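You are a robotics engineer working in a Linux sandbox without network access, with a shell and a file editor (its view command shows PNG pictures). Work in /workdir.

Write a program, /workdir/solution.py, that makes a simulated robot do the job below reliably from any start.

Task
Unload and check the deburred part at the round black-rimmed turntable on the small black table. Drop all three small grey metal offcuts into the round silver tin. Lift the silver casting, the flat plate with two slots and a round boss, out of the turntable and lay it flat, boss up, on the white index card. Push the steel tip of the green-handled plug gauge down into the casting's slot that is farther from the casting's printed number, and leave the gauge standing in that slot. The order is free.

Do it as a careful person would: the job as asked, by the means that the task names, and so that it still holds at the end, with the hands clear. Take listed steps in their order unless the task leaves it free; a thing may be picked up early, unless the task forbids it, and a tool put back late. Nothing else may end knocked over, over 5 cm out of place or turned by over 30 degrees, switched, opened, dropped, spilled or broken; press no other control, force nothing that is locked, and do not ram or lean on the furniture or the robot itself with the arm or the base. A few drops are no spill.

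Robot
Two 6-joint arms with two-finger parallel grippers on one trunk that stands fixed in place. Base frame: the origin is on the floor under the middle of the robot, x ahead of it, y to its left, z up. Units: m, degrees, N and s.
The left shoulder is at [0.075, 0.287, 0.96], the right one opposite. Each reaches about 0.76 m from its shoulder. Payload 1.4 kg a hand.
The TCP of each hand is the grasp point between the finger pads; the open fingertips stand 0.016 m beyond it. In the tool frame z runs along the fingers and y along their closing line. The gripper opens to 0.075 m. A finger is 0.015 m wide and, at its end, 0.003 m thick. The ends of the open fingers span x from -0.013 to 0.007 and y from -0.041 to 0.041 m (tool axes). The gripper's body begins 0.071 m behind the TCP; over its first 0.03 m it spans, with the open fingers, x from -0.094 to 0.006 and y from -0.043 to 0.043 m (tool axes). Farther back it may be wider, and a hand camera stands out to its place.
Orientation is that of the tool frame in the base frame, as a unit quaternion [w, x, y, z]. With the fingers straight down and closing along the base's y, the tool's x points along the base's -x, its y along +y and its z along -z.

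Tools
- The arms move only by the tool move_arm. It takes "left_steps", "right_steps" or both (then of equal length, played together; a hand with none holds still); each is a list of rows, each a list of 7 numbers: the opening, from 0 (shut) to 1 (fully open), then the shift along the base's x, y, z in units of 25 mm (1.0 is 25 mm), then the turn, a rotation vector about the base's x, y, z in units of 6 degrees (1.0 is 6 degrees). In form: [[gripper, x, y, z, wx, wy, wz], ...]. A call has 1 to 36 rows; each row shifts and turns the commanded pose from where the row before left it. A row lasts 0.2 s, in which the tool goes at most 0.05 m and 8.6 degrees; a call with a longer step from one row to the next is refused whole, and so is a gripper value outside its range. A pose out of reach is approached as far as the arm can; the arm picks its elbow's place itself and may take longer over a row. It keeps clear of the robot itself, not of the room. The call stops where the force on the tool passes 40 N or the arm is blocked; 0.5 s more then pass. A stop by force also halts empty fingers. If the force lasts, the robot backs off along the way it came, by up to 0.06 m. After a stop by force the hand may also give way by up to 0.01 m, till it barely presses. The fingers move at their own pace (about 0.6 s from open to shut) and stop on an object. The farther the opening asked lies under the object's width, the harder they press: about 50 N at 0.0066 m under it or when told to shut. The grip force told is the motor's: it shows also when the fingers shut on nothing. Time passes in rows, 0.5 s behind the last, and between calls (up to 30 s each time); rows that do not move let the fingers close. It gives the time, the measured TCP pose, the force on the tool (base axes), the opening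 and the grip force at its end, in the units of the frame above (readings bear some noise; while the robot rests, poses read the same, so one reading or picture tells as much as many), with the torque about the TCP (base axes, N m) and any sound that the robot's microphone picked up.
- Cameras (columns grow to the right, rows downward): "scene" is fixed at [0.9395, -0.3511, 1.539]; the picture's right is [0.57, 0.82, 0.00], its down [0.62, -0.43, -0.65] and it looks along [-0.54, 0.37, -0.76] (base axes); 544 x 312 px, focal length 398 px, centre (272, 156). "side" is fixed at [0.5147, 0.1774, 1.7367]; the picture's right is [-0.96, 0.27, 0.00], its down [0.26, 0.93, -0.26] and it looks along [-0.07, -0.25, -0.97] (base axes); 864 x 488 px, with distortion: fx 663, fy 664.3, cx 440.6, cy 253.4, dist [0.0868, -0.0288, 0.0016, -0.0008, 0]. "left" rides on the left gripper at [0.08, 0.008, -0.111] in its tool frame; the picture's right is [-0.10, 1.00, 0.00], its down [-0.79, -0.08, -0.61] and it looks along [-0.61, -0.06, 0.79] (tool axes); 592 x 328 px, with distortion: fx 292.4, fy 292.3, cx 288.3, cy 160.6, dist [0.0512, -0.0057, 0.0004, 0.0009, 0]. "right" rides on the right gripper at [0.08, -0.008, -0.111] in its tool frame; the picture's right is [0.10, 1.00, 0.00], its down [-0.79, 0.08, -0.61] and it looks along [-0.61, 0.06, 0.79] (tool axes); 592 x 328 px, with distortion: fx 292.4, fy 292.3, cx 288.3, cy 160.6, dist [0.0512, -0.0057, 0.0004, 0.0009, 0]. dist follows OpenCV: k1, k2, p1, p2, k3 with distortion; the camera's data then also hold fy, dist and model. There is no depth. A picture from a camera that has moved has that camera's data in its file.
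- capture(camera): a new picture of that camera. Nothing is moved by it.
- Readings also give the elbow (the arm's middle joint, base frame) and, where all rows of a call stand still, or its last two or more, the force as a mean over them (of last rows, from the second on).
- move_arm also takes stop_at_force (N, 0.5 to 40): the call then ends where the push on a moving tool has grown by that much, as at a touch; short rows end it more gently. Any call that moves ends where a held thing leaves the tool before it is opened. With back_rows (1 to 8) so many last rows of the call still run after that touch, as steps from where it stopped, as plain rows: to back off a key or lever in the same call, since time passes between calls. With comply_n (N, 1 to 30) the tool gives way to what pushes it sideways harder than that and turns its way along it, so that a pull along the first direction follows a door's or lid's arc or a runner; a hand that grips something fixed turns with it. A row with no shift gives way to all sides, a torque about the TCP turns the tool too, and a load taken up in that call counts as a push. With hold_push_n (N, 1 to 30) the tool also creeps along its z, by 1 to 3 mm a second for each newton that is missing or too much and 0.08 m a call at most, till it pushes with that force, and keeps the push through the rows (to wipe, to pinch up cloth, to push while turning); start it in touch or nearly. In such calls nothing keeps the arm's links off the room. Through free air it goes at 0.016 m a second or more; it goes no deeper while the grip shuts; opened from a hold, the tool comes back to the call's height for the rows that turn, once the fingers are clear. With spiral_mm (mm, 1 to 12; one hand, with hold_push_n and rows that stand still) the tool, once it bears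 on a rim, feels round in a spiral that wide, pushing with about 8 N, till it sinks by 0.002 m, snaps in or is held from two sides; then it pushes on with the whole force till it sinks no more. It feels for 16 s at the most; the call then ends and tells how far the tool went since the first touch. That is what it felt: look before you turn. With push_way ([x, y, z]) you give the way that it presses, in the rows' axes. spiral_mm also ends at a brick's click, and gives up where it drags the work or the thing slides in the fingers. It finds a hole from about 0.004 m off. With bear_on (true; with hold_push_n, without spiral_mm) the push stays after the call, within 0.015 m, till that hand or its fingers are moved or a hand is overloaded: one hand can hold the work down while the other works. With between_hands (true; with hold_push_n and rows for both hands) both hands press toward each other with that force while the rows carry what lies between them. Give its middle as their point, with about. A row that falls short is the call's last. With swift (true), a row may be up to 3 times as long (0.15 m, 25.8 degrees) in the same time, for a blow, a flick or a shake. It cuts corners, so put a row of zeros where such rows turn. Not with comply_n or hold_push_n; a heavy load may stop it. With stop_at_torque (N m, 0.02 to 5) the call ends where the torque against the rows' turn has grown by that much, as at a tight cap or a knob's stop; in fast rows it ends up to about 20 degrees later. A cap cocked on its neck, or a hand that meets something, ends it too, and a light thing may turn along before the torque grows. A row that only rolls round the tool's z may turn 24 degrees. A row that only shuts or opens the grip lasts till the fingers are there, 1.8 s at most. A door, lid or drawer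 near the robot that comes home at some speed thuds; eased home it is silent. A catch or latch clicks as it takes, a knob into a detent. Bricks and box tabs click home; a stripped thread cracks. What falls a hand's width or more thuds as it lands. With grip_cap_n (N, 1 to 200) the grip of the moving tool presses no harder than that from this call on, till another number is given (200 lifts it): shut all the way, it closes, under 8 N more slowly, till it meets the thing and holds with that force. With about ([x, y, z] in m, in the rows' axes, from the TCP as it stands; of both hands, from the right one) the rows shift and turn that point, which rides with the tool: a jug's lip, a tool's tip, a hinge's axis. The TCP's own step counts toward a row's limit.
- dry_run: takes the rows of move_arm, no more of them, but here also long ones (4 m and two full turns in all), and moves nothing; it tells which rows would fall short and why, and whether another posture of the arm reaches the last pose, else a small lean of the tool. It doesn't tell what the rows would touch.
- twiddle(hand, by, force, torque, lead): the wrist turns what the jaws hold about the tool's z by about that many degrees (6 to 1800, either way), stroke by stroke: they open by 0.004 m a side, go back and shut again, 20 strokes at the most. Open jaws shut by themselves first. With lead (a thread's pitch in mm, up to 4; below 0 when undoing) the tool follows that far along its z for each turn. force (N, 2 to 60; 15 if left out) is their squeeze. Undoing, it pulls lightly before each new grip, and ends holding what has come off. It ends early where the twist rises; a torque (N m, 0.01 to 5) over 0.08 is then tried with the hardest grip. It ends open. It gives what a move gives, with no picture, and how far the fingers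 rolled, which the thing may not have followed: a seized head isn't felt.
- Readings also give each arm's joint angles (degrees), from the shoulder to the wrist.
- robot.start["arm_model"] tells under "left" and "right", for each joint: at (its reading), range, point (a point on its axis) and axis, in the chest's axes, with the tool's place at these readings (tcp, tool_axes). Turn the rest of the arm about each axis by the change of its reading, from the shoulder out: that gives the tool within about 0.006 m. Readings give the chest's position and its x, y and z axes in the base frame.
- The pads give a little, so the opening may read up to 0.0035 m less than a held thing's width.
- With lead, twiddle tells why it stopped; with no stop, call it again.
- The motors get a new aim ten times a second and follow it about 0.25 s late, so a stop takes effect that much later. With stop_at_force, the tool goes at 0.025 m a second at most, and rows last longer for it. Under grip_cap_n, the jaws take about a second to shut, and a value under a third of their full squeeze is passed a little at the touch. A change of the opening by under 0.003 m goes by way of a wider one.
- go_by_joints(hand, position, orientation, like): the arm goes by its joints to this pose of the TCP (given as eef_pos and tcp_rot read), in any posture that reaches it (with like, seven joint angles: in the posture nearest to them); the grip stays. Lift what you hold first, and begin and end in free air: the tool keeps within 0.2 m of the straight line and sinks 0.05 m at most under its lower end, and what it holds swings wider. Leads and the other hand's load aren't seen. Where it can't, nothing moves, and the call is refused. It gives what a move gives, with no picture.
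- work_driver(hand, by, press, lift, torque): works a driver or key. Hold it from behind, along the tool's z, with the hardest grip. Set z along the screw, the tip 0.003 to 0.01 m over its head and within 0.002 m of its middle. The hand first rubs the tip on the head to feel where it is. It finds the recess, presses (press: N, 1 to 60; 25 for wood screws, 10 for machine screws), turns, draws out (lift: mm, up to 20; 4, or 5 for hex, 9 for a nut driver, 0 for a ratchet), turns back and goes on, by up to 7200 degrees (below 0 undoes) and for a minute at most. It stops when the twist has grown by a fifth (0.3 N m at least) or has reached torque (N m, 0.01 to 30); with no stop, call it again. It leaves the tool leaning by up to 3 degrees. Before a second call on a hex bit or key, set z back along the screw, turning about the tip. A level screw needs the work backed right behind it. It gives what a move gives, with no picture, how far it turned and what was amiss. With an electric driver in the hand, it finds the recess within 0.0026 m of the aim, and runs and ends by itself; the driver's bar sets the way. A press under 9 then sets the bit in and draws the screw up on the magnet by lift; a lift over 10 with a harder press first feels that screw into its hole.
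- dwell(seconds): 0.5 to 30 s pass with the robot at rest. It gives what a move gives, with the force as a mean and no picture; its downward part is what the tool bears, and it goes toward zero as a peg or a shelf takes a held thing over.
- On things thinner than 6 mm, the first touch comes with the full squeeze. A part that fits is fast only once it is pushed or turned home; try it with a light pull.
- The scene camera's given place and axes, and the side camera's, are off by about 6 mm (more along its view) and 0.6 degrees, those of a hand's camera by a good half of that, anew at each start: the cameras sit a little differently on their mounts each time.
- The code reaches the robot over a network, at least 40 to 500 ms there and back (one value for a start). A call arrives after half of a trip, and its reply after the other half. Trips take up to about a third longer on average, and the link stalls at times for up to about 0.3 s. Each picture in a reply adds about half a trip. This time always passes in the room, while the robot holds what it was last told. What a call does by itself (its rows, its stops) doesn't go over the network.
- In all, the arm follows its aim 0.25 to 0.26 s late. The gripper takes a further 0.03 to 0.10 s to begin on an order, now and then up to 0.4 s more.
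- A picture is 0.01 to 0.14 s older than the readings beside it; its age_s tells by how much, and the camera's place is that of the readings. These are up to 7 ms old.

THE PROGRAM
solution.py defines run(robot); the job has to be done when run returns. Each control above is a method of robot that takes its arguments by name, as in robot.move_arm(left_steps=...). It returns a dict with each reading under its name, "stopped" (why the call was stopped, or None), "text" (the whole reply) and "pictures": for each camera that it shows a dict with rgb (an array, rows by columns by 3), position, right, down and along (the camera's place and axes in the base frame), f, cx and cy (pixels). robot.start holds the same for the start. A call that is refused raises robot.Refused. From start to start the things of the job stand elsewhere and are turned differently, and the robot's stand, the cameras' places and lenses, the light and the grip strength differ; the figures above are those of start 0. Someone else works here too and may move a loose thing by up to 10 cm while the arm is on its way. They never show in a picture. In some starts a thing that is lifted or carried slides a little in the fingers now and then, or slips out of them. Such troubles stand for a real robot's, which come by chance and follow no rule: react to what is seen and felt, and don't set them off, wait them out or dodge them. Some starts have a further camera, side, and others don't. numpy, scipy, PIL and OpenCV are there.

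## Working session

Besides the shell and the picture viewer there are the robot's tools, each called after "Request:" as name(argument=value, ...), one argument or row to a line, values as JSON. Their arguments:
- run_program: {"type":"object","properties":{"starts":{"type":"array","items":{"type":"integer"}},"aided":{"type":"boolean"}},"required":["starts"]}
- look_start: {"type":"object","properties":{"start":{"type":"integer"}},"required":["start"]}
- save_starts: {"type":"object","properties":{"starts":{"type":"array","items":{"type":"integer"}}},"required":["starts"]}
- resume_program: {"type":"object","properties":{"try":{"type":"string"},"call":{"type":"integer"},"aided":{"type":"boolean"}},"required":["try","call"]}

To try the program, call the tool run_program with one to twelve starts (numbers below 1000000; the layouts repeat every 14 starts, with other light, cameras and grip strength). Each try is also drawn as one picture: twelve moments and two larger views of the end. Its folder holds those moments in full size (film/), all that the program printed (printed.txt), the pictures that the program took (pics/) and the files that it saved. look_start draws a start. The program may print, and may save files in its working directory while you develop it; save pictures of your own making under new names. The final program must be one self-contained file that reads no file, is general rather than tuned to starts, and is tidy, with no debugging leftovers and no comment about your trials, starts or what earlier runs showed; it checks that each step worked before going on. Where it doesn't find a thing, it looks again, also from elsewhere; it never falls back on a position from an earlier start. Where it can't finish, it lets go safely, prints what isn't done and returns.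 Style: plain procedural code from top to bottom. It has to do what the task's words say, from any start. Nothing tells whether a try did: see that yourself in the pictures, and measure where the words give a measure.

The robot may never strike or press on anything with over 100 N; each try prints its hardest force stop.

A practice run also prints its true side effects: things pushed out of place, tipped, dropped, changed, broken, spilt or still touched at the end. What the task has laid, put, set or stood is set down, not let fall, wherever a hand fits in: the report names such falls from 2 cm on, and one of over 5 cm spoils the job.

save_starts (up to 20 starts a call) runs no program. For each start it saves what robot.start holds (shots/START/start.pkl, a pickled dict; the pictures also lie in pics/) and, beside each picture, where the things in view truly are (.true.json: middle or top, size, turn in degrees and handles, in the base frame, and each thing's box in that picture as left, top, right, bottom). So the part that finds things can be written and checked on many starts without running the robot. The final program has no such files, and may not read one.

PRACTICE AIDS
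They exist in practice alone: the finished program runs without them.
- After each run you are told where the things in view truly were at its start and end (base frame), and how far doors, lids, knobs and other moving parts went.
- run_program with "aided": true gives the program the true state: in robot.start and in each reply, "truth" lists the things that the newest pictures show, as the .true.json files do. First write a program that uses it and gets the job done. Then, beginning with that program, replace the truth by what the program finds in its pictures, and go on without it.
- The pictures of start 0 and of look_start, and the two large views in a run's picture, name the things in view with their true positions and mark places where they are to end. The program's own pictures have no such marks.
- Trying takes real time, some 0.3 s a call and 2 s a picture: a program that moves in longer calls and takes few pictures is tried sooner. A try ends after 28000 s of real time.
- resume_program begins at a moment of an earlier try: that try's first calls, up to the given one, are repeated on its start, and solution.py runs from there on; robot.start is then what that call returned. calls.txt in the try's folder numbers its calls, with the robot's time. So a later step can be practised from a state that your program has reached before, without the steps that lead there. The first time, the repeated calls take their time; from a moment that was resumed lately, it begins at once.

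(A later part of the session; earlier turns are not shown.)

```bash
cd /workdir && cat src/1_*.py src/2_*.py
```

```text
"""Unload the deburring turntable: offcuts into the tin, casting onto the card, gauge into its slot.

Everything on the table is found by fitting the edges of simple solid models to the pictures.
The same fit tells where a hand truly is, which corrects the arms' readings. Grasps and paths
are chosen by reach and clearance, and every step is checked and repeated if it failed.
Poses are 4 x 4 matrices in the base frame, in metres; the models are written in millimetres.
"""
from functools import lru_cache
from itertools import product

import cv2
import numpy as np
from scipy.linalg import block_diag
from scipy.spatial import ConvexHull
from scipy.spatial.transform import Rotation

UP = np.array([0.0, 0.0, 1.0])
TABLE_HEIGHT = 0.74
FULL_OPENING = 0.075


# ---------------------------------------------------------------- poses

def unit(v):
    return v / np.maximum(np.linalg.norm(v, axis=-1, keepdims=True), 1e-12)


def pose(place=(0, 0, 0), axes=np.eye(3)):
    T = np.eye(4)
    T[:3, :3], T[:3, 3] = axes, place
    return T


def turned(axis, degrees):
    i, j = dict(x=(1, 2), y=(2, 0), z=(0, 1))[axis]
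    T, cos, sin = np.eye(4), np.cos(np.radians(degrees)), np.sin(np.radians(degrees))
    T[i, i], T[i, j], T[j, i], T[j, j] = cos, -sin, sin, cos
    return T


def flat_pose(x, y, z, yaw):
    return pose((x, y, z)) @ turned("z", yaw)


def raised(T, height):
    return pose(UP * height) @ T


def apply(T, points):
    return np.asarray(points, float) @ T[:3, :3].T + T[:3, 3]


def nudge(T, step, about=None):
    """T moved by a step: a shift and a rotation vector about a point (T's origin by default)."""
    about = T[:3, 3] if about is None else about
    turn = Rotation.from_rotvec(step[3:]).as_matrix()
    return pose(about + turn @ (T[:3, 3] - about) + step[:3], turn @ T[:3, :3])


def step_between(start, end, about=None):
    """The step that nudges start to end."""
    about = start[:3, 3] if about is None else about
    motion = end @ np.linalg.inv(start)
    return np.r_[apply(motion, about) - about, Rotation.from_matrix(motion[:3, :3]).as_rotvec()]


def distance(first, second):
    return np.linalg.norm(first[:3, 3] - second[:3, 3])


def heading(vector):
    return np.degrees(np.arctan2(vector[1], vector[0]))


def tilt(T):
    return np.degrees(np.arccos(np.clip(T[2, 2], -1, 1)))


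def spread(shift, turn, rise=None, lean=None):
    """Standard deviations of a step, from millimetres and degrees."""
    rise, lean = shift if rise is None else rise, turn if lean is None else lean
    return np.r_[np.array([shift, shift, rise]) / 1000, np.radians([lean, lean, turn])]


def hand_pose(azimuth, lean):
    """Fingers leaning toward the azimuth, camera underneath; a negative lean has the camera on top."""
    return turned("z", azimuth) @ turned("y", 180 - lean)


# ---------------------------------------------------------------- models
# An edge is a row: start, end, the normals of its two faces, whether it is sharp (otherwise it
# shows only as a silhouette), and its cue.

ANY, BRIGHT_INSIDE, DARK_INSIDE, GREEN = 0, 1, -1, 2


def circle(x, y, radius, corners=36):
    angles = np.arange(corners) * 2 * np.pi / corners
    return np.c_[x + radius * np.cos(angles), y + radius * np.sin(angles)]


def rectangle(x, y, length, width, yaw=0):
    corners = np.array([[-1, -1], [1, -1], [1, 1], [-1, 1]]) * [length / 2, width / 2]
    return corners @ turned("z", yaw)[:2, :2].T + [x, y]


def rounded(corners):
    """The outline through corners given as x, y and radius."""
    corners, outline = np.array(corners, float), []
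    for before, corner, after in zip(np.roll(corners, 1, 0), corners, np.roll(corners, -1, 0)):
        u, v = unit(before[:2] - corner[:2]), unit(after[:2] - corner[:2])
        half = np.arccos(u @ v) / 2
        middle = corner[:2] + unit(u + v) * corner[2] / np.sin(half)
        first, last = (corner[:2] + w * corner[2] / np.tan(half) - middle for w in (u, v))
        outline += [middle + corner[2] * unit(first + k * (last - first)) for k in np.linspace(0, 1, 5)]
    return np.array(outline)


def at_height(outline, z):
    return np.c_[outline, np.full(len(outline), float(z))]


def prism(outline, bottom, top):
    return np.r_[at_height(outline, bottom), at_height(outline, top)]


def marking(outline, z, cue=ANY):
    points = at_height(outline, z)
    return np.c_[points, np.roll(points, -1, 0), np.tile([*UP, *UP, 1, cue], (len(points), 1))]


def walls(outline, bottom, top, top_outline=None, foot=True, cue=ANY):
    low, high = at_height(outline, bottom), at_height(outline if top_outline is None else top_outline, top)
    normals = unit(np.cross(np.roll(low, -1, 0) - low, high - low))
    previous, ones = np.roll(normals, 1, 0), np.ones((len(low), 1))
    edges = [np.c_[high, np.roll(high, -1, 0), normals, ones * UP, ones, ones * cue],
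             np.c_[low, high, normals, previous, (normals * previous).sum(1) < 0.8, ones * cue]]
    if foot:
        edges.append(np.c_[low, np.roll(low, -1, 0), normals, -ones * UP, ones, ones * cue])
    return np.vstack(edges)


def solid(corners):
    planes = ConvexHull(corners).equations
    middle = (corners.min(0) + corners.max(0)) / 2
    return dict(corners=corners, middle=middle, radius=np.linalg.norm(corners - middle, axis=1).max(),
                planes=planes[np.unique(planes.round(3), axis=0, return_index=True)[1]])


def model(edges, hulls):
    edges = np.vstack(edges + [np.zeros((0, 14))])
    edges[:, :6] /= 1000
    return dict(edges=edges, solids=[solid(np.array(corners, float) / 1000) for corners in hulls])


def surface_points(solids, spacing):
    points = []
    for part in solids:
        for a, b, c in part["corners"][ConvexHull(part["corners"]).simplices]:
            n = int(max(np.linalg.norm([a - b, b - c, c - a], axis=1)) / spacing) + 1
            i, j = np.triu_indices(n + 1)
            points.append(a + np.outer(i, b - a) / n + np.outer(n - j, c - a) / n)
    points = np.vstack([part["corners"] for part in solids] + points)
    return points[np.unique((points / spacing).round(), axis=0, return_index=True)[1]]


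def along_edges(edges, spacing):
    """Evenly spaced points on edges: their places, directions and cues."""
    runs = edges[:, 3:6] - edges[:, :3]
    ends = np.r_[0, np.cumsum(np.linalg.norm(runs, axis=1))]
    marks = np.arange(spacing / 2, ends[-1], spacing)
    k = np.searchsorted(ends, marks) - 1
    directions = unit(runs[k])
    return edges[k, :3] + directions * (marks - ends[k])[:, None], directions, edges[k, 13]


def table_model():
    """The table with what is fixed to it; the origin is on its top, on the turntable's axis."""
    blocks = [(TABLE_TOP, -25, 0),
              (rectangle(35.7, -169.3, 155, 58.2, -78.4), 0, 8.6),    # belt guard
              (circle(0, 0, 96.8), 0, 48.5),                          # turntable
              (circle(61.5, -298.5, 48), 32.2, 38.4),                 # motor flange
              (circle(-155.5, -348.8, 6.1, 16), 0, 8),                # bolts
              (circle(-181.4, 68.2, 6.1, 16), 0, 8),
              (circle(-11.6, -295.9, 8.4, 16), 0, 14.5),              # cable gland
              (rectangle(109.2, -59.1, 20.8, 40.4, 4.2), 0, 56.5)]    # sensor
    cap = (circle(61.5, -298.5, 32.2), 38.4, 62.5)
    motor_base = prism(circle(61.5, -298.5, 44, 12), 0, 32)
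    cable = np.r_[prism(circle(-11.6, -295.9, 5, 6), 14, 45), prism(circle(30, -298, 5, 6), 45, 62)]
    far_bolt = prism(circle(124, 38, 12, 8), 0, 8)
    return model([walls(*block) for block in blocks] + [walls(*cap, foot=False)],
                 [prism(*block) for block in blocks + [cap]] + [motor_base, cable, far_bolt])


def casting_model():
    """The origin is under the plate's middle, and x points to the boss."""
    body = [(83.6, -49.7, 14.8), (83.6, 49.7, 14.8), (-70, 49.7, 3), (-60.1, -49.7, 5)]
    tab = [(-84.6, 49.7, 12.7), (-84.6, 18.5, 12.7), (-65.8, 6.9, 3)]
    outline, thickness = rounded(body[:2] + tab + body[3:]), PLATE * 1000
    slots = [rounded([(-53, y - 6.5, 4.4), (1.2, y - 6.5, 6.4), (1.2, y + 6.5, 6.4), (-53, y + 6.5, 4.4)])
             for y in (-20, 20)]
    return model([walls(outline, 0, thickness), marking(circle(48.3, 0.4, 9), 45, DARK_INSIDE),
                  walls(circle(48.3, 0.4, 20.6), thickness + 3, 45, circle(48.3, 0.4, 19.5), foot=False)]
                 + [marking(slot, thickness, DARK_INSIDE) for slot in slots],
                 [prism(rounded(body), 0, thickness), prism(outline[10:25], 0, thickness),
                  prism(circle(48.3, 0.4, 20, 18), thickness, 45)])


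def tin_model():
    rings = [at_height(circle(0, 0, radius, 16), z) for radius, z in ((42, 0), (40, 0), (45.4, 49.5), (43.4, 49.5))]
    outside = walls(circle(0, 0, 42.1), 0, 49.5, circle(0, 0, 45.2), foot=False)
    return model([outside, marking(circle(0, 0, 43.2), 49.5)],
                 [np.vstack([ring[[k - 2, k - 1, k]] for ring in rings]) for k in range(16)])


def gauge_model():
    """The origin is at the end of the steel tip, and z points along the handle."""
    return model([walls(circle(0, 0, 6.1, 24), 0, 29.5), walls(circle(0, 0, 7.6, 24), 29.5, 85, cue=GREEN)],
                 [prism(circle(0, 0, 6.1, 12), 0, 29.5), prism(circle(0, 0, 7.3, 12), 29.5, 85)])


def finger_outline():
    """The open fingers as their own camera sees them, in the tool frame."""
    line = np.array([(-66, 0, -55.3), (-40, 0, -34.8), (-6.8, 0, 14.4), (6.9, 0, 14.4), (6.9, 2.6, 14.4),
                     (6.9, 6.7, -10.1), (6.9, 12.9, -26.1), (6.9, 21.4, -46.1)]) + [0, FULL_OPENING * 500, 0]
    facing = np.tile([1, 0, 0, 1, 0, 0, 1, ANY], (len(line) - 1, 1))
    return model([np.c_[line[:-1] * [1, side, 1], line[1:] * [1, side, 1], facing] for side in (1, -1)], [])


@lru_cache(maxsize=None)
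def hand_model(opening_mm):
    """Two pieces of each finger, the body, the wrist and the camera on its stalk, in the tool frame."""
    end = [(7, 0, 15), (7, 3, 15), (-7, 0, 16), (-7, 3, 16)]
    waist = [(7, 0, -10), (7, 7, -10), (-34, 1, -10), (-34, 7, -10)]
    root = [(7, 0, -60), (7, 27, -58), (-72, 2, -42), (-91, 2, -54), (-91, 20, -60), (-91, 2, -60)]
    half = opening_mm / 2
    hulls = [(np.array(part) + [0, half, 0]) * [1, side, 1] for part in (end + waist, waist + root) for side in (1, -1)]
    hulls += [prism(rectangle(-44, 0, 100, 2 * max(half + 28, 48)), -100, -62),
              prism(circle(-46, 0, 36, 8), -205, -100),
              prism(rectangle(28, 0, 90, 24), -120, -104),
              apply(pose((85, 0, -117)) @ turned("y", -38), prism(rectangle(0, 0, 26, 42), -15, 13))]
    hand = model([], hulls)
    hand["points"] = np.r_[surface_points(hand["solids"][:2], 0.005), surface_points(hand["solids"][2:], 0.014)]
    return hand


TABLE_TOP = np.array([(-205.7, 92.3), (-176.9, -374.8), (119.1, -355.9), (152, 115.1)])
PLATE = 0.015
BOSS = np.array([0.0483, 0.0004, 0.030])
SLOT = np.array([-0.026, 0.020, PLATE])
NUMBER = np.array([0.012, 0.038, PLATE])
OFFCUT_OUTLINE = np.array([(-11.3, -7), (11.3, -7), (7.4, 7), (-7.4, 7)])
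MODELS = dict(table=table_model(), casting=casting_model(), tin=tin_model(), gauge=gauge_model(),
              card=model([marking(rectangle(0, 0, 127, 76), 2, BRIGHT_INSIDE)], []),
              air=model([], [prism(TABLE_TOP, 0, 45)]),
              offcut=model([walls(OFFCUT_OUTLINE, -4, 4)], [prism(OFFCUT_OUTLINE, -4, 4)]))
SURFACES = {kind: surface_points(MODELS[kind]["solids"], 0.007) for kind in ("casting", "tin", "gauge", "offcut")}
SURFACES["card"] = along_edges(MODELS["card"]["edges"], 0.007)[0]


def new_thing(kind, T):
    return dict(kind=kind, model=MODELS[kind], T=T, sure=True)


def all_of(cell, kind):
    return [thing for thing in cell["things"] if thing["kind"] == kind]


def one(cell, kind):
    return next(iter(all_of(cell, kind)), None)


def others(cell, *things):
    return [other for other in cell["things"] if not any(other is thing for thing in things)]


def is_held(cell, thing):
    return any(arm["held"] is thing for arm in cell["arms"].values())


def depth_outside(points, things, within=0.05):
    """How far each point is from the nearest solid; negative inside."""
    gaps = np.full(len(points), within)
    for thing in things:
        local = apply(np.linalg.inv(thing["T"]), points)
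        low, high = local.min(0) - within, local.max(0) + within
        for part in thing["model"]["solids"]:
            if np.linalg.norm(np.clip(part["middle"], low, high) - part["middle"]) < part["radius"]:
                gaps = np.minimum(gaps, (local @ part["planes"][:, :3].T + part["planes"][:, 3]).max(1))
    return gaps


def hidden(points, eye, things):
    """Whether a solid lies between each point and the eye."""
    covered = np.zeros(len(points), bool)
    for thing in things:
        inverse = np.linalg.inv(thing["T"])
        local, source = apply(inverse, points), apply(inverse, eye)
        lines = unit(local - source)
        for part in thing["model"]["solids"]:
            to_middle = part["middle"] - source
            near = to_middle @ to_middle - (lines @ to_middle) ** 2 < part["radius"] ** 2
            if near.any():
                normals, offsets = part["planes"][:, :3], part["planes"][:, 3] + 0.0012
                start = local[near] @ normals.T + offsets
                change = normals @ source + offsets - start
                cross = -start / np.where(np.abs(change) < 1e-12, 1e-12, change)
                enter, leave = np.where(change < 0, cross, 0).max(1), np.where(change >= 0, cross, 1).min(1)
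                covered[near] |= np.maximum(enter, 0) < np.minimum(leave, 1)
    return covered


def inside_table(table, points):
    """How far points lie inside the edge of the table's top."""
    sides = table["model"]["solids"][0]["planes"]
    sides = sides[np.abs(sides[:, 2]) < 0.5]
    return -(apply(np.linalg.inv(table["T"]), points) @ sides[:, :3].T + sides[:, 3]).max(-1)


# ---------------------------------------------------------------- fitting models to pictures

def make_view(picture):
    """An undistorted picture with its camera; tone holds three colour channels and the greenness."""
    rgb = np.ascontiguousarray(picture["rgb"][..., :3])
    height, width = rgb.shape[:2]
    K = np.array([[picture["f"], 0, picture["cx"] - 0.5],
                  [0, picture.get("fy", picture["f"]), picture["cy"] - 0.5], [0, 0, 1]])
    dist = np.array(picture.get("dist", np.zeros(5)), float)
    columns, rows = cv2.initUndistortRectifyMap(K, dist, None, K, (width, height), cv2.CV_32FC1)
    rgb = cv2.remap(rgb, columns, rows, cv2.INTER_CUBIC, borderMode=cv2.BORDER_REPLICATE)
    tone = cv2.GaussianBlur(np.sqrt(rgb.astype(np.float32) + 8), (0, 0), 0.6)
    green = np.clip(tone[..., 1] / np.maximum(tone[..., 0], tone[..., 2]) - 1.02, 0, 0.2) * 15
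    u, _, vt = np.linalg.svd(np.array([picture["right"], picture["down"], picture["along"]], float).T)
    T = pose(picture["position"], u @ vt)
    return dict(rgb=rgb, tone=np.dstack([tone, green]), K=K, T=T, pivot=T[:3, 3], fields={},
                valid=(columns > 2) & (columns < width - 3) & (rows > 2) & (rows < height - 3))


def project(view, points):
    seen = (points - view["T"][:3, 3]) @ view["T"][:3, :3]
    return seen[..., :2] / np.maximum(seen[..., 2:], 1e-3) * np.diag(view["K"])[:2] + view["K"][:2, 2]


def sample(image, pixels):
    pixels = np.clip(pixels, -9, 9999).astype(np.float32)
    return cv2.remap(image, pixels[..., 0], pixels[..., 1], cv2.INTER_LINEAR)


def in_sight(view, points):
    columns, rows = project(view, points).round().astype(int).T
    height, width = view["valid"].shape
    return view["valid"][np.clip(rows, 0, height - 1), np.clip(columns, 0, width - 1)]


def mask_out(view, thing):
    """Leave out the part of the picture that a thing covers."""
    mask = np.zeros(view["valid"].shape, np.uint8)
    for part in thing["model"]["solids"]:
        corners = apply(thing["T"], part["corners"])
        corners = corners[(corners - view["T"][:3, 3]) @ view["T"][:3, 2] > 0.02]
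        if len(corners) > 2:
            cv2.fillConvexPoly(mask, cv2.convexHull(project(view, corners).round().astype(np.int32)), 1)
    view["valid"] &= cv2.dilate(mask, np.ones((5, 5), np.uint8)) == 0


def edge_points(view, thing, things, spacing=4):
    """Points on the edges of a thing that the view should show, some pixels apart."""
    edges, eye = thing["model"]["edges"], view["T"][:3, 3]
    to_eye = apply(np.linalg.inv(thing["T"]), eye) - edges[:, :3]
    first, second = (to_eye * edges[:, 6:9]).sum(1) > 0, (to_eye * edges[:, 9:12]).sum(1) > 0
    points, directions, cues = along_edges(edges[np.where(edges[:, 12] > 0, first | second, first ^ second)], 0.001)
    points, directions = apply(thing["T"], points), directions @ thing["T"][:3, :3].T
    pixels = project(view, points)
    runs = project(view, points + directions * 0.001) - pixels
    keep = in_sight(view, points)
    keep &= np.diff(np.floor(np.cumsum(np.linalg.norm(runs, axis=1) * keep) / spacing), prepend=0) > 0
    if keep.any():
        keep[keep] = ~hidden(points[keep], eye, things)
    return dict(points=points[keep], pixels=pixels[keep], normals=unit(runs[keep])[:, ::-1] * [1, -1], cues=cues[keep])


def match_edges(view, edges, sigma):
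    """For each edge point: how far along its normal the picture's edge lies, and how sure that is."""
    reach = np.ceil(2.5 * sigma) + 2
    offsets = np.arange(-reach, reach + 0.1, 0.5)
    lines = edges["pixels"][:, None] + offsets[:, None] * edges["normals"][:, None]
    along = edges["normals"][:, None, ::-1] * [1.5, -1.5]
    tones = sum(sample(view["tone"], lines + k * along) for k in (-1, 0, 1)) / 3
    change, cues = tones[:, 2:] - tones[:, :-2], edges["cues"][:, None]
    strength = np.sqrt((change[..., :3] ** 2).mean(2)) * (change[..., :3].sum(2) * cues >= 0)
    strength = np.where(cues == GREEN, np.abs(change[..., 3]), strength)
    a, b, c = strength[:, :-2], strength[:, 1:-1], strength[:, 2:]
    peaks = (b > a) & (b >= c) & (sample(view["valid"].astype(np.float32), lines[:, 2:-2]) > 0.9)
    places = offsets[2:-2] + np.where(peaks, 0.25 * (a - c) / np.minimum(a - 2 * b + c, -1e-6), 0)
    votes = peaks * b ** 2.3 / (b ** 2 + 0.25 ** 2) * np.exp(-0.5 * (places / sigma) ** 2)
    return places[np.arange(len(votes)), votes.argmax(1)], votes.max(1) ** 2 / (votes.sum(1) + 0.05)


def fit(views, things, free, sigmas, occluders=()):
    """Move the free views and things, each given as (item, expected pose, spread), to match the edges.

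    Gives the information matrix of the edges.
    """
    slots = {id(item): slice(6 * k, 6 * k + 6) for k, (item, _, _) in enumerate(free)}
    for sigma in sigmas:
        H, b = np.zeros((6 * len(free), 6 * len(free))), np.zeros(6 * len(free))
        for view in views:
            for thing in things:
                if id(view) not in slots and id(thing) not in slots:
                    continue
                edges = edge_points(view, thing, [*things, *occluders])
                if not len(edges["points"]):
                    continue
                misses, weights = match_edges(view, edges, sigma)
                seen = (edges["points"] - view["T"][:3, 3]) @ view["T"][:3, :3]
                across = edges["normals"] * np.diag(view["K"])[:2] / seen[:, 2:]
                slopes = np.c_[across, -(across * seen[:, :2]).sum(1) / seen[:, 2]] @ view["T"][:3, :3].T
                J = np.zeros((len(misses), len(b)))
                for item, sign in ((view, -1), (thing, 1)):
                    if id(item) in slots:
                        levers = edges["points"] - item.get("pivot", item["T"][:3, 3])
                        J[:, slots[id(item)]] = sign * np.c_[slopes, np.cross(levers, slopes)]
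                weights = weights / (1 + sigma ** 2 / 4)
                H += J.T @ (J * weights[:, None])
                b += J.T @ (weights * misses)
        stiffness = np.concatenate([deviations ** -2.0 for _, _, deviations in free])
        offsets = np.concatenate([step_between(expected, item["T"], item.get("pivot")) for item, expected, _ in free])
        steps = np.linalg.solve(H + np.diag(stiffness), b - stiffness * offsets)
        for item, _, _ in free:
            item["T"] = nudge(item["T"], steps[slots[id(item)]], item.get("pivot"))
    return H


def edge_field(view, blur):
    """The picture's edge directions as doubled angles, of length up to about one."""
    if blur not in view["fields"]:
        dx, dy = (cv2.Sobel(view["tone"], cv2.CV_32F, *order) / 8 for order in ((1, 0), (0, 1)))
        xx, yy, xy = (dx * dx).sum(2) / 3, (dy * dy).sum(2) / 3, (dx * dy).sum(2) / 3
        field = np.dstack([xx - yy, 2 * xy]) / (xx + yy + 0.25 ** 2)[..., None] * view["valid"][..., None]
        view["fields"][blur] = cv2.GaussianBlur(field, (0, 0), blur) * float(np.hypot(1, 0.8 * blur))
    return view["fields"][blur]


def agreement(field, normals):
    x, y = normals[..., 0], normals[..., 1]
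    return field[..., 0] * (x * x - y * y) + field[..., 1] * 2 * x * y


def support(views, targets, things):
    """How well the pictures show the targets' edges, from 0 to about 1, and on how many points."""
    total, count = 0.0, 0
    for view in views:
        for target in targets:
            edges = edge_points(view, target, [*things, target])
            if len(edges["points"]):
                total += agreement(sample(edge_field(view, 0.7), edges["pixels"][None]), edges["normals"]).sum()
                count += len(edges["points"])
    return total / (count + 3), count


def likely_steps(views, targets, things, about, deviations, keep=3):
    """A random search, coarse to fine, for steps of the targets that lay their edges on the pictures'."""
    outlines = [(view, edge_points(view, target, [*things, target], 9 if len(targets) > 1 else 5))
                for view in views for target in targets]
    outlines = [(view, edges) for view, edges in outlines if len(edges["points"])]
    steps, random = np.zeros((1, 6)), np.random.default_rng(0)
    if not outlines:
        return steps
    probes = np.vstack([edges["points"][::5] for _, edges in outlines]) - about
    for blur, scale, wanted in ((5, 1, 12), (3, 0.35, 12), (1.5, 0.15, keep)):
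        steps = steps[np.arange(1200) % len(steps)] + random.normal(size=(1200, 6)) * deviations * scale
        turns = Rotation.from_rotvec(-steps[:, 3:]).as_matrix()
        scores = 0
        for view, edges in outlines:
            pixels = project(view, (edges["points"] - about) @ turns + about + steps[:, None, :3])
            scores = scores + agreement(sample(edge_field(view, blur), pixels), edges["normals"]).sum(1)
        pixels, best = project(outlines[0][0], probes @ turns + about + steps[:, None, :3]), []
        for k in np.argsort(-scores)[:150]:
            if len(best) < wanted and all(np.abs(pixels[k] - pixels[j]).mean() > blur / 2 for j in best):
                best.append(k)
        steps = steps[best]
    return steps


def register(view, things, deviations, occluders=()):
    """Correct a view's pose by the known things in it; gives their support."""
    expected, results = view["T"], []
    steps = likely_steps([view], things, [*things, *occluders], view["pivot"], deviations)
    for step in [np.zeros(6), *steps]:
        view["T"] = np.linalg.inv(nudge(np.eye(4), step, view["pivot"])) @ expected
        fit([view], things, [(view, expected, deviations)], (3, 2, 1.2), occluders)
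        results.append((support([view], things, [*things, *occluders]), view["T"]))
    result, view["T"] = max(results, key=lambda r: r[0][0])
    return result


def refine(views, thing, others, deviations, search=True):
    """Correct a thing's pose by registered views; gives its support."""
    expected, results = thing["T"], []
    steps = likely_steps(views, [thing], others, expected[:3, 3], deviations, 2) if search else []
    for step in [np.zeros(6), *steps]:
        thing["T"] = nudge(expected, step)
        fit(views, [thing], [(thing, expected, deviations)], (2.5, 1.8, 1.2, 1), others)
        results.append((support(views, [thing], others), thing["T"]))
    result, thing["T"] = max(results, key=lambda r: r[0][0])
    return result


def plane_grid(low, high, z, cell_size):
    x, y = (np.arange(low[k], high[k], cell_size) for k in (0, 1))
    return np.stack(np.meshgrid(x, y, [z], indexing="ij"), -1)[:, :, 0]


def visible_cells(view, grid, things):
    points = grid.reshape(-1, 3)
    visible = in_sight(view, points)
    if visible.any():
        visible[visible] = ~hidden(points[visible], view["T"][:3, 3], things)
    return visible.reshape(grid.shape[:2])


def plane_evidence(views, grid, things, blur):
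    """For twelve directions: how well the views agree that an edge runs through each point of a grid."""
    evidence, weight = np.zeros((12, *grid.shape[:2]), np.float32), 0.2
    for view in views:
        visible, pixels = visible_cells(view, grid, things), project(view, grid)
        field = sample(edge_field(view, blur), pixels) * visible[..., None]
        per_x, per_y = (project(view, grid + step) - pixels for step in np.eye(3)[:2] * 0.001)
        for k, angle in enumerate(np.arange(12) * np.pi / 12):
            evidence[k] -= agreement(field, unit(per_x * np.cos(angle) + per_y * np.sin(angle)))
        weight = weight + visible
    return (evidence / weight).astype(np.float32)


def scan(views, kind, rest, region, yaws, things, cell_size, apart, count):
    """The likeliest poses of a model that rests as given, by its upper edges, all over a region."""
    edges = MODELS[kind]["edges"]
    upper = edges[np.maximum(edges[:, 6:9] @ rest[2, :3], edges[:, 9:12] @ rest[2, :3]) > 0.9]
    length = np.linalg.norm(upper[:, 3:6] - upper[:, :3], axis=1).sum()
    points, directions, _ = along_edges(upper, max(length / 150, cell_size))
    points, directions = apply(rest, points), directions @ rest[:3, :3].T
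    heights = (points[:, 2] / 0.003).round()
    pad = int(np.linalg.norm(points[:, :2], axis=1).max() / cell_size) + 2
    layers = {}
    for height in np.unique(heights):
        grid = plane_grid(*region, points[heights == height, 2].mean(), cell_size)
        layers[height] = np.pad(plane_evidence(views, grid, things, 1.5), ((0, 0), (pad, pad), (pad, pad)))
    rows, columns = grid.shape[:2]
    best, best_yaw = np.zeros((rows, columns), np.float32), np.zeros((rows, columns))
    for yaw in yaws:
        score = np.zeros_like(best)
        shifts = (apply(turned("z", yaw), points)[:, :2] / cell_size).round().astype(int) + pad
        for (i, j), height, direction in zip(shifts, heights, directions):
            score += layers[height][round((heading(direction) + yaw) / 15) % 12, i:i + rows, j:j + columns]
        best_yaw[score > best] = yaw
        best = np.maximum(best, score)
    poses = []
    while len(poses) < count and best.max() > 0:
        i, j = np.unravel_index(best.argmax(), best.shape)
        poses.append(flat_pose(*grid[i, j, :2], 0, best_yaw[i, j]) @ rest)
        best[np.linalg.norm(grid - grid[i, j], axis=2) < apart] = 0
    return poses
```

```bash
cd /workdir && cat src/3_*.py
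```

```text
# ---------------------------------------------------------------- the arms' geometry
# Joint angles are in degrees: base, shoulder, elbow, wrist, swing and roll, all zero when stretched upward.

UPPER_ARM, FOREARM, WRIST = 0.264, 0.2522, 0.0739
WRIST_IN_TOOL = np.array([-0.044, 0.0, -0.1664])
JOINT_RANGE = np.array([[-100, -40, 20, -70, -83, -114], [100, 112, 150, 97.5, 83, 114]])
STIFFNESS = np.radians([80, 80, 80, 10, 10, 10])    # N m per degree
FRICTION = np.array([0.25, 0.7, 0.6, 0.3, 0.25, 0.35])
GRIP_WIDTHS = dict(offcut=(0.004, 0.025), casting=(0.02, 0.045), gauge=(0.008, 0.02))


def joints_for(arm, T):
    """The joint angles for a pose, or for each of a stack of poses."""
    x, y, z, place = np.moveaxis(T[..., :3, :], (-1, -2), (0, 1))
    wrist = (place + x * WRIST_IN_TOOL[0] + z * WRIST_IN_TOOL[2]).T - arm["base"]
    base = np.arctan2(wrist[..., 1], wrist[..., 0])
    cos, sin = np.cos(base), np.sin(base)
    pitch = np.arctan2(z[0] * cos + z[1] * sin, -z[2])
    level = -np.array([np.cos(pitch) * cos, np.cos(pitch) * sin, np.sin(pitch)])
    ahead = np.hypot(wrist[..., 0], wrist[..., 1]) - 0.02 - WRIST * np.sin(pitch)
    above = wrist[..., 2] + WRIST * np.cos(pitch)
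    bend = (ahead ** 2 + above ** 2 - UPPER_ARM ** 2 - FOREARM ** 2) / (2 * UPPER_ARM * FOREARM)
    elbow = np.arccos(np.clip(bend, -1, 1))
    shoulder = np.arctan2(ahead, above) - np.arctan2(FOREARM * np.sin(elbow), UPPER_ARM + FOREARM * np.cos(elbow))
    swing = np.arcsin(np.clip(z[0] * sin - z[1] * cos, -1, 1))
    roll = np.arctan2(-(y * level).sum(0), (x * level).sum(0))
    return np.degrees([base, shoulder, elbow, np.pi - pitch - shoulder - elbow, swing, roll]).T


def link_frames(arm, joints):
    """The frame at each joint, and last the tool's."""
    offsets, frames = (arm["base"], (0.02, 0, 0), UP * UPPER_ARM, UP * FOREARM, UP * WRIST, (0, 0, 0)), [np.eye(4)]
    for offset, axis, angle in zip(offsets, "zyyyxz", joints):
        frames.append(frames[-1] @ pose(offset) @ turned(axis, angle))
    return frames[1:] + [frames[-1] @ pose(-WRIST_IN_TOOL)]


def range_left(arm, T):
    """How many degrees the joint nearest to its limit has left at a pose as it would be read."""
    joints = joints_for(arm, T)
    return np.minimum(joints - JOINT_RANGE[0], JOINT_RANGE[1] - joints).min(-1)


def jacobian(arm, joints, point=(0, 0, 0)):
    """The step of a point in the tool frame for a radian of each joint."""
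    frames = np.array(link_frames(arm, joints))
    axes = frames[range(6), :3, [2, 1, 1, 1, 0, 2]]
    return np.c_[np.cross(axes, apply(frames[6], point) - frames[:6, :3, 3]), axes].T


def sag(arm, joints):
    """How far each joint gives way to the load."""
    return -jacobian(arm, joints, arm["load_point"])[2] * arm["load"] / STIFFNESS


def error_terms(arm, T):
    """How offsets, own weight, load and a shifted frame each move the hand away from a pose as it is read."""
    joints = joints_for(arm, T)
    twists, own = np.radians(jacobian(arm, joints)), -jacobian(arm, joints, (-0.04, 0, -0.1))[2]
    frame = np.eye(6)
    frame[:3, 3:] = np.cross(np.eye(3), T[:3, 3] - [0.55, 0, TABLE_HEIGHT]).T
    return np.c_[twists, twists * own, twists * sag(arm, joints) * STIFFNESS, frame, np.kron(np.eye(2), T[:3, :3])]


ERROR_USUAL = np.r_[0, 0, 0.3, 0.8, 0, 0, 0, 0.5, 1, 1, 1, 0, 0, 0.03, 0.05, 0.3, 0.3, 0, np.zeros(12)]
ERROR_SPREAD = np.r_[0.5, 0.6, 0.8, 1.2, 0.8, 0.8, 0, 1, 1.5, 3, 3, 3, 0, 0.06, 0.1, 0.4, 0.4, 0.4,
                     spread(5, 0.4, 4, 0.3), spread(1, 0.4)]
ERROR_LOCAL = spread(1.2, 0.3)


def nearness(T, poses):
    """One for equal poses, falling to zero as they part."""
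    return np.exp(-(((poses - T)[..., :3, :] * [1, 1, 1, 10]) ** 2).sum((-1, -2)))


def hand_error(arm, T):
    """The step from a pose as it is read to where the hand truly is."""
    return error_terms(arm, T) @ arm["errors"] + nearness(T, arm["seen_at"]) @ arm["local_errors"]


def learn_error(arm, error, covariance):
    """Add a measured error at the present pose and refit the arm's errors as a Gaussian process."""
    arm["samples"].append((arm["read"], error_terms(arm, arm["read"]), error, covariance))
    poses, terms, errors, covariances = (np.array(column) for column in zip(*arm["samples"]))
    terms = np.vstack(terms)
    local = np.kron([nearness(T, poses) for T in poses], np.diag(ERROR_LOCAL ** 2))
    gains = np.linalg.solve(terms * ERROR_SPREAD ** 2 @ terms.T + local + block_diag(*covariances),
                            errors.ravel() - terms @ ERROR_USUAL)
    arm.update(errors=ERROR_USUAL + ERROR_SPREAD ** 2 * (gains @ terms), seen_at=poses,
               local_errors=gains.reshape(-1, 6) * ERROR_LOCAL ** 2)


def true_pose(arm):
    return nudge(arm["read"], hand_error(arm, arm["read"]))


def as_read(arm, T):
    """What the arm reads when the hand truly is at T."""
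    return nudge(T, -hand_error(arm, nudge(T, -hand_error(arm, T))))


def reaches(arm, *poses):
    return all(range_left(arm, T) > -8 and range_left(arm, as_read(arm, T)) > 1.5 for T in poses)


def hand_at(T, opening):
    return dict(kind="hand", model=hand_model(round(opening * 1000)), T=T)


LINKS = [model([], [prism(circle(x, 0, radius, 8), -45, length * 1000 + 40)])
         for x, radius, length in ((0, 55, UPPER_ARM), (-25, 65, FOREARM), (0, 50, WRIST))]
LINK_POINTS = [surface_points(link["solids"], 0.035) for link in LINKS]


def arm_body(arm, T=None):
    """The hand and the links as things, where they are or with the hand at T."""
    T, opening = (true_pose(arm), arm["width"]) if T is None else (T, FULL_OPENING)
    frames = link_frames(arm, joints_for(arm, T))
    return [hand_at(T, opening), *(dict(kind="link", model=link, T=frame) for link, frame in zip(LINKS, frames[1:]))]


def gaps_to(things, arm, T, opening, load=None):
    """The gap between each thing and an arm with its hand at T, load included; the other arm gets more room."""
    points = hand_model(round(opening * 1000))["points"]
    if load:
        points = np.r_[points, apply(arm["grip"], SURFACES[load["kind"]])]
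    points, frames = apply(T, points), link_frames(arm, joints_for(arm, T))
    links = np.vstack([apply(frame, surface) for frame, surface in zip(frames[2:], LINK_POINTS[1:])])
    gaps = np.array([depth_outside(points, [thing]).min() for thing in things])
    for k, thing in enumerate(things):
        if thing["kind"] in ("hand", "link"):
            gaps[k] = min(gaps[k], depth_outside(links, [thing], 0.08).min() - 0.028)
    return gaps


def clearance(arm, T, opening, things, load=None):
    return gaps_to(things, arm, T, opening, load).min()


# ---------------------------------------------------------------- moving

def take_readings(cell, reply):
    """Note the arms' readings; fingers that have closed much further have lost what they held."""
    for side, arm in cell["arms"].items():
        w, x, y, z = reply[side + "_tcp_rot"]
        arm.update(read=pose(reply[side + "_eef_pos"], Rotation.from_quat([x, y, z, w]).as_matrix()),
                   width=reply[side + "_gripper_width"], force=np.array(reply[side + "_wrist_force"]))
        if arm["held"] and arm["width"] < GRIP_WIDTHS[arm["held"]["kind"]][0]:
            arm.update(held=None, load=0)
        if arm["held"]:
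            arm["held"]["T"] = true_pose(arm) @ arm["grip"]


def leading(arm, share):
    """The command that bears a share of the load's weight with the hand where it is."""
    joints = joints_for(arm, arm["read"])
    return link_frames(arm, joints - share * sag(arm, joints))[-1]


def share_borne(arm):
    """How much of the load's weight the present command bears."""
    height = arm["read"][2, 3]
    return (arm["command"][2, 3] - height) / max(leading(arm, 1)[2, 3] - height, 0.001)


def send(cell, arm, aims):
    """Command a series of poses, one a row; tells whether the call ran to its end."""
    for first in range(0, len(aims), 36):
        poses = [arm["command"], *aims[first:first + 36]]
        rows = [[arm["opening"] / FULL_OPENING, *(step[:3] / 0.025), *(np.degrees(step[3:]) / 6)]
                for step in map(step_between, poses, poses[1:])]
        try:
            reply = cell["robot"].move_arm(**{arm["side"] + "_steps": np.array(rows).tolist()})
        except cell["robot"].Refused:
            return False
        arm["command"] = poses[-1]
        take_readings(cell, reply)
        if reply["stopped"]:
            # The pose at the stop becomes the command, and a load then pulls the hand down from it.
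            take_readings(cell, cell["robot"].dwell(seconds=0.5))
            arm["command"] = leading(arm, np.clip(share_borne(arm) - 1, 0, 0.85))
            return False
        if "out of reach" in reply["text"]:
            arm["command"] = leading(arm, 1)
            return False
    return True


def path_length(start, end):
    """The length of a step, with a degree counted as 5 mm."""
    step = step_between(start, end)
    return max(np.linalg.norm(step[:3]), np.degrees(np.linalg.norm(step[3:])) * 0.005)


def straight(start, end, spacing=0.015):
    step, count = step_between(start, end), int(path_length(start, end) / spacing) + 1
    return [nudge(start, step * k / count) for k in range(1, count + 1)]


def bear(cell, arm, share):
    """Take up or hand over a share of the load's weight, slowly and without moving the hand."""
    send(cell, arm, straight(arm["command"], leading(arm, share), 0.006))


def follow(cell, arm, path, pace, learn=True):
    """Run along poses as they are read, at most pace a row, leading each joint by its friction and sag.

    A hand that falls much farther behind its command in one call counts as blocked. So most of a load's
    weight is taken up first, and under load the lead for friction is taken back at the end.
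    """
    if arm["load"] and share_borne(arm) < 0.6:
        bear(cell, arm, 0.8)
    path = [arm["read"], *path]
    joints = joints_for(arm, np.array(path))
    marks = np.cumsum([0] + [path_length(a, b) + 1e-9 for a, b in zip(path, path[1:])])
    stops = [marks[-1]]
    while stops[0] > 0:
        stops.insert(0, stops[0] - min(pace, 0.0015 + marks[-1] - stops[0], 0.004 + 0.7 * stops[0]))
    reached, way, aims = joints[0], np.zeros(6), [arm["command"]]
    lead = joints_for(arm, arm["command"]) - reached + sag(arm, reached)
    for stop in stops[1:]:
        wanted = np.array([np.interp(stop, marks, angles) for angles in joints.T])
        moving = np.abs(wanted - reached) > 0.08 * FRICTION
        way, reached = np.where(moving, np.sign(wanted - reached), way), np.where(moving, wanted, reached)
        lead = np.where(moving, way * arm["friction"] * (1 + arm["load"] / 12), lead)
        aims += straight(aims[-1], link_frames(arm, reached + lead - sag(arm, reached))[-1], 0.042)
    if arm["load"]:
        aims += [aims[-1], link_frames(arm, reached + 0.2 * lead - sag(arm, reached))[-1]]
    done = send(cell, arm, aims[1:])
    arm["way"] = np.where(way, way, arm["way"])
    if done and learn:
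        short = np.clip(reached - joints_for(arm, arm["read"]), -3, 3) * np.abs(way)
        friction = np.clip(arm["friction"] + 0.4 * way * short, 0.3 * FRICTION, 2 * FRICTION)
        drift = short - way * (friction - arm["friction"])
        arm.update(friction=friction, command=link_frames(arm, joints_for(arm, arm["command"]) - drift)[-1])
    return done


MISS_WEIGHTS = np.diag([1, 1, 1, 0.05, 0.05, 0.05])


def correction(arm, miss, weights):
    """The pose that makes up for a miss with few joints, since each may overshoot, most if it turns back."""
    joints, options = joints_for(arm, arm["read"]), []
    effects = weights @ np.radians(jacobian(arm, joints))
    for used in list(product((0, 1), repeat=6))[1:]:
        change = np.linalg.lstsq(effects * used, miss, rcond=1e-6)[0]
        doubt = FRICTION * np.where(change * arm["way"] < 0, 0.25, 0.08) * used + 0.1 * np.abs(change)
        options.append((((effects @ change - miss) ** 2).sum() + ((effects * doubt) ** 2).sum(), change))
    return link_frames(arm, joints + min(options, key=lambda option: option[0])[1])[-1]


def settle(cell, arm, goal, within, weights=MISS_WEIGHTS):
    """Close in on a true pose through free air until the readings agree; fails if it stays well off."""
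    aim = as_read(arm, goal)
    for tries_left in range(6, -1, -1):
        miss = weights @ step_between(arm["read"], aim)
        if np.linalg.norm(miss) < within or not tries_left:
            break
        if not follow(cell, arm, [correction(arm, miss, weights)], 0.005):
            return False
    return np.linalg.norm(miss) < within + 0.004


def move_straight(cell, arm, goal, pace=0.008, within=None, weights=MISS_WEIGHTS):
    """Go straight to a true pose; without a tolerance the hand may meet something at the end."""
    done = follow(cell, arm, straight(arm["read"], as_read(arm, goal)), pace, learn=within is not None)
    return done and (within is None or settle(cell, arm, goal, within, weights))


def set_opening(cell, arm, opening):
    if opening != arm["opening"]:
        arm["opening"] = opening
        send(cell, arm, [arm["command"]])


def backed_off(T, height):
    """A hand pose drawn back to a height above itself, halfway between upward and along the fingers."""
    way = UP - T[:3, 2]
    return pose(way / way[2] * height) @ T


def withdraw(cell, arm, height):
    move_straight(cell, arm, backed_off(true_pose(arm), height), 0.012)


def other_arm(cell, arm):
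    return cell["arms"]["left" if arm["side"] == "right" else "right"]


def parking_pose(cell, arm):
    y = one(cell, "table")["T"][1, 3] + 0.13 if arm["side"] == "left" else -0.42
    return pose((0.27, y, 0.98)) @ hand_pose(0, 0)


def obstacles(cell, arm, without=None, parked=False):
    """All that an arm has to keep clear of, the other arm as it stands or parked."""
    other = other_arm(cell, arm)
    return [*others(cell, arm["held"], without), *cell["room"],
            *arm_body(other, parking_pose(cell, other) if parked else None)]


def air_over_table(cell):
    """The layer in which a thing may turn up that someone has moved."""
    return dict(kind="air", model=MODELS["air"], T=one(cell, "table")["T"])


def routes(arm, start, end):
    """Ways between two poses as they are read: straight ones, then by the joints, ever higher."""
    line = straight(start, end)
    part = np.arange(1, len(line) + 1) / len(line)
    hump = np.clip(np.minimum(part, 1 - part) * 4, 0, 1) ** 0.6
    first, last = joints_for(arm, start), joints_for(arm, end)
    for height in (0, 0.015, 0.03, 0.05, 0.08, 0.12, 0.18):
        if np.abs(first - last).max() < 90:
            yield [raised(T, height * h) for T, h in zip(line, hump)]
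        lift = np.array([0, -110 * height, 0, 0, 0, 0])
        yield [link_frames(arm, first + k * (last - first) + h * lift)[-1] for k, h in zip(part, hump)]


def travel(cell, arm, goal, low=False, within=0.003):
    """Take the hand to a true pose by a way that keeps clear of everything; low ways are for loads."""
    things, end = obstacles(cell, arm) + ([] if low else [air_over_table(cell)]), as_read(arm, goal)
    margin, pace = (0.012, 0.025) if low else (0.018, 0.038)

    def gaps(T):
        return gaps_to(things, arm, nudge(T, hand_error(arm, T)), arm["width"], arm["held"])

    # Near its ends a way may be as close to a thing as they are, but it may end inside nothing except air.
    floor = [-np.inf if thing["kind"] == "air" else 0.002 for thing in things]
    ends = [(arm["read"], gaps(arm["read"])), (end, np.maximum(gaps(end), floor))]

    def spare_room(T):
        return (gaps(T) - np.min([g - 0.002 + 0.2 * distance(T, E) for E, g in ends], 0).clip(max=margin)).min()

    least_range = min(0, range_left(arm, arm["read"]))
    best, most = None, -0.004
    for path in routes(arm, arm["read"], end):
        if range_left(arm, np.array(path)).min() >= least_range:
            spare = min(map(spare_room, path))
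            if spare > most:
                best, most = path, spare
            if spare >= 0:
                break
    return best is not None and follow(cell, arm, best, pace) and settle(cell, arm, goal, within)


def best_option(options, penalty):
    """Of options given as (cost, ...), the least sum of cost and penalty and its option; None if all are barred."""
    best, least = None, np.inf
    for cost, *option in sorted(options, key=lambda option: option[0]):
        if cost >= least:
            break
        total = cost + penalty(*option)
        if total < least:
            best, least = option, total
    return least, best


def tightness(gap, least, enough):
    """A penalty for a narrow gap."""
    return np.where(gap < least, np.inf, 3 * (np.maximum(enough - gap, 0) / (enough - least)) ** 2)
```

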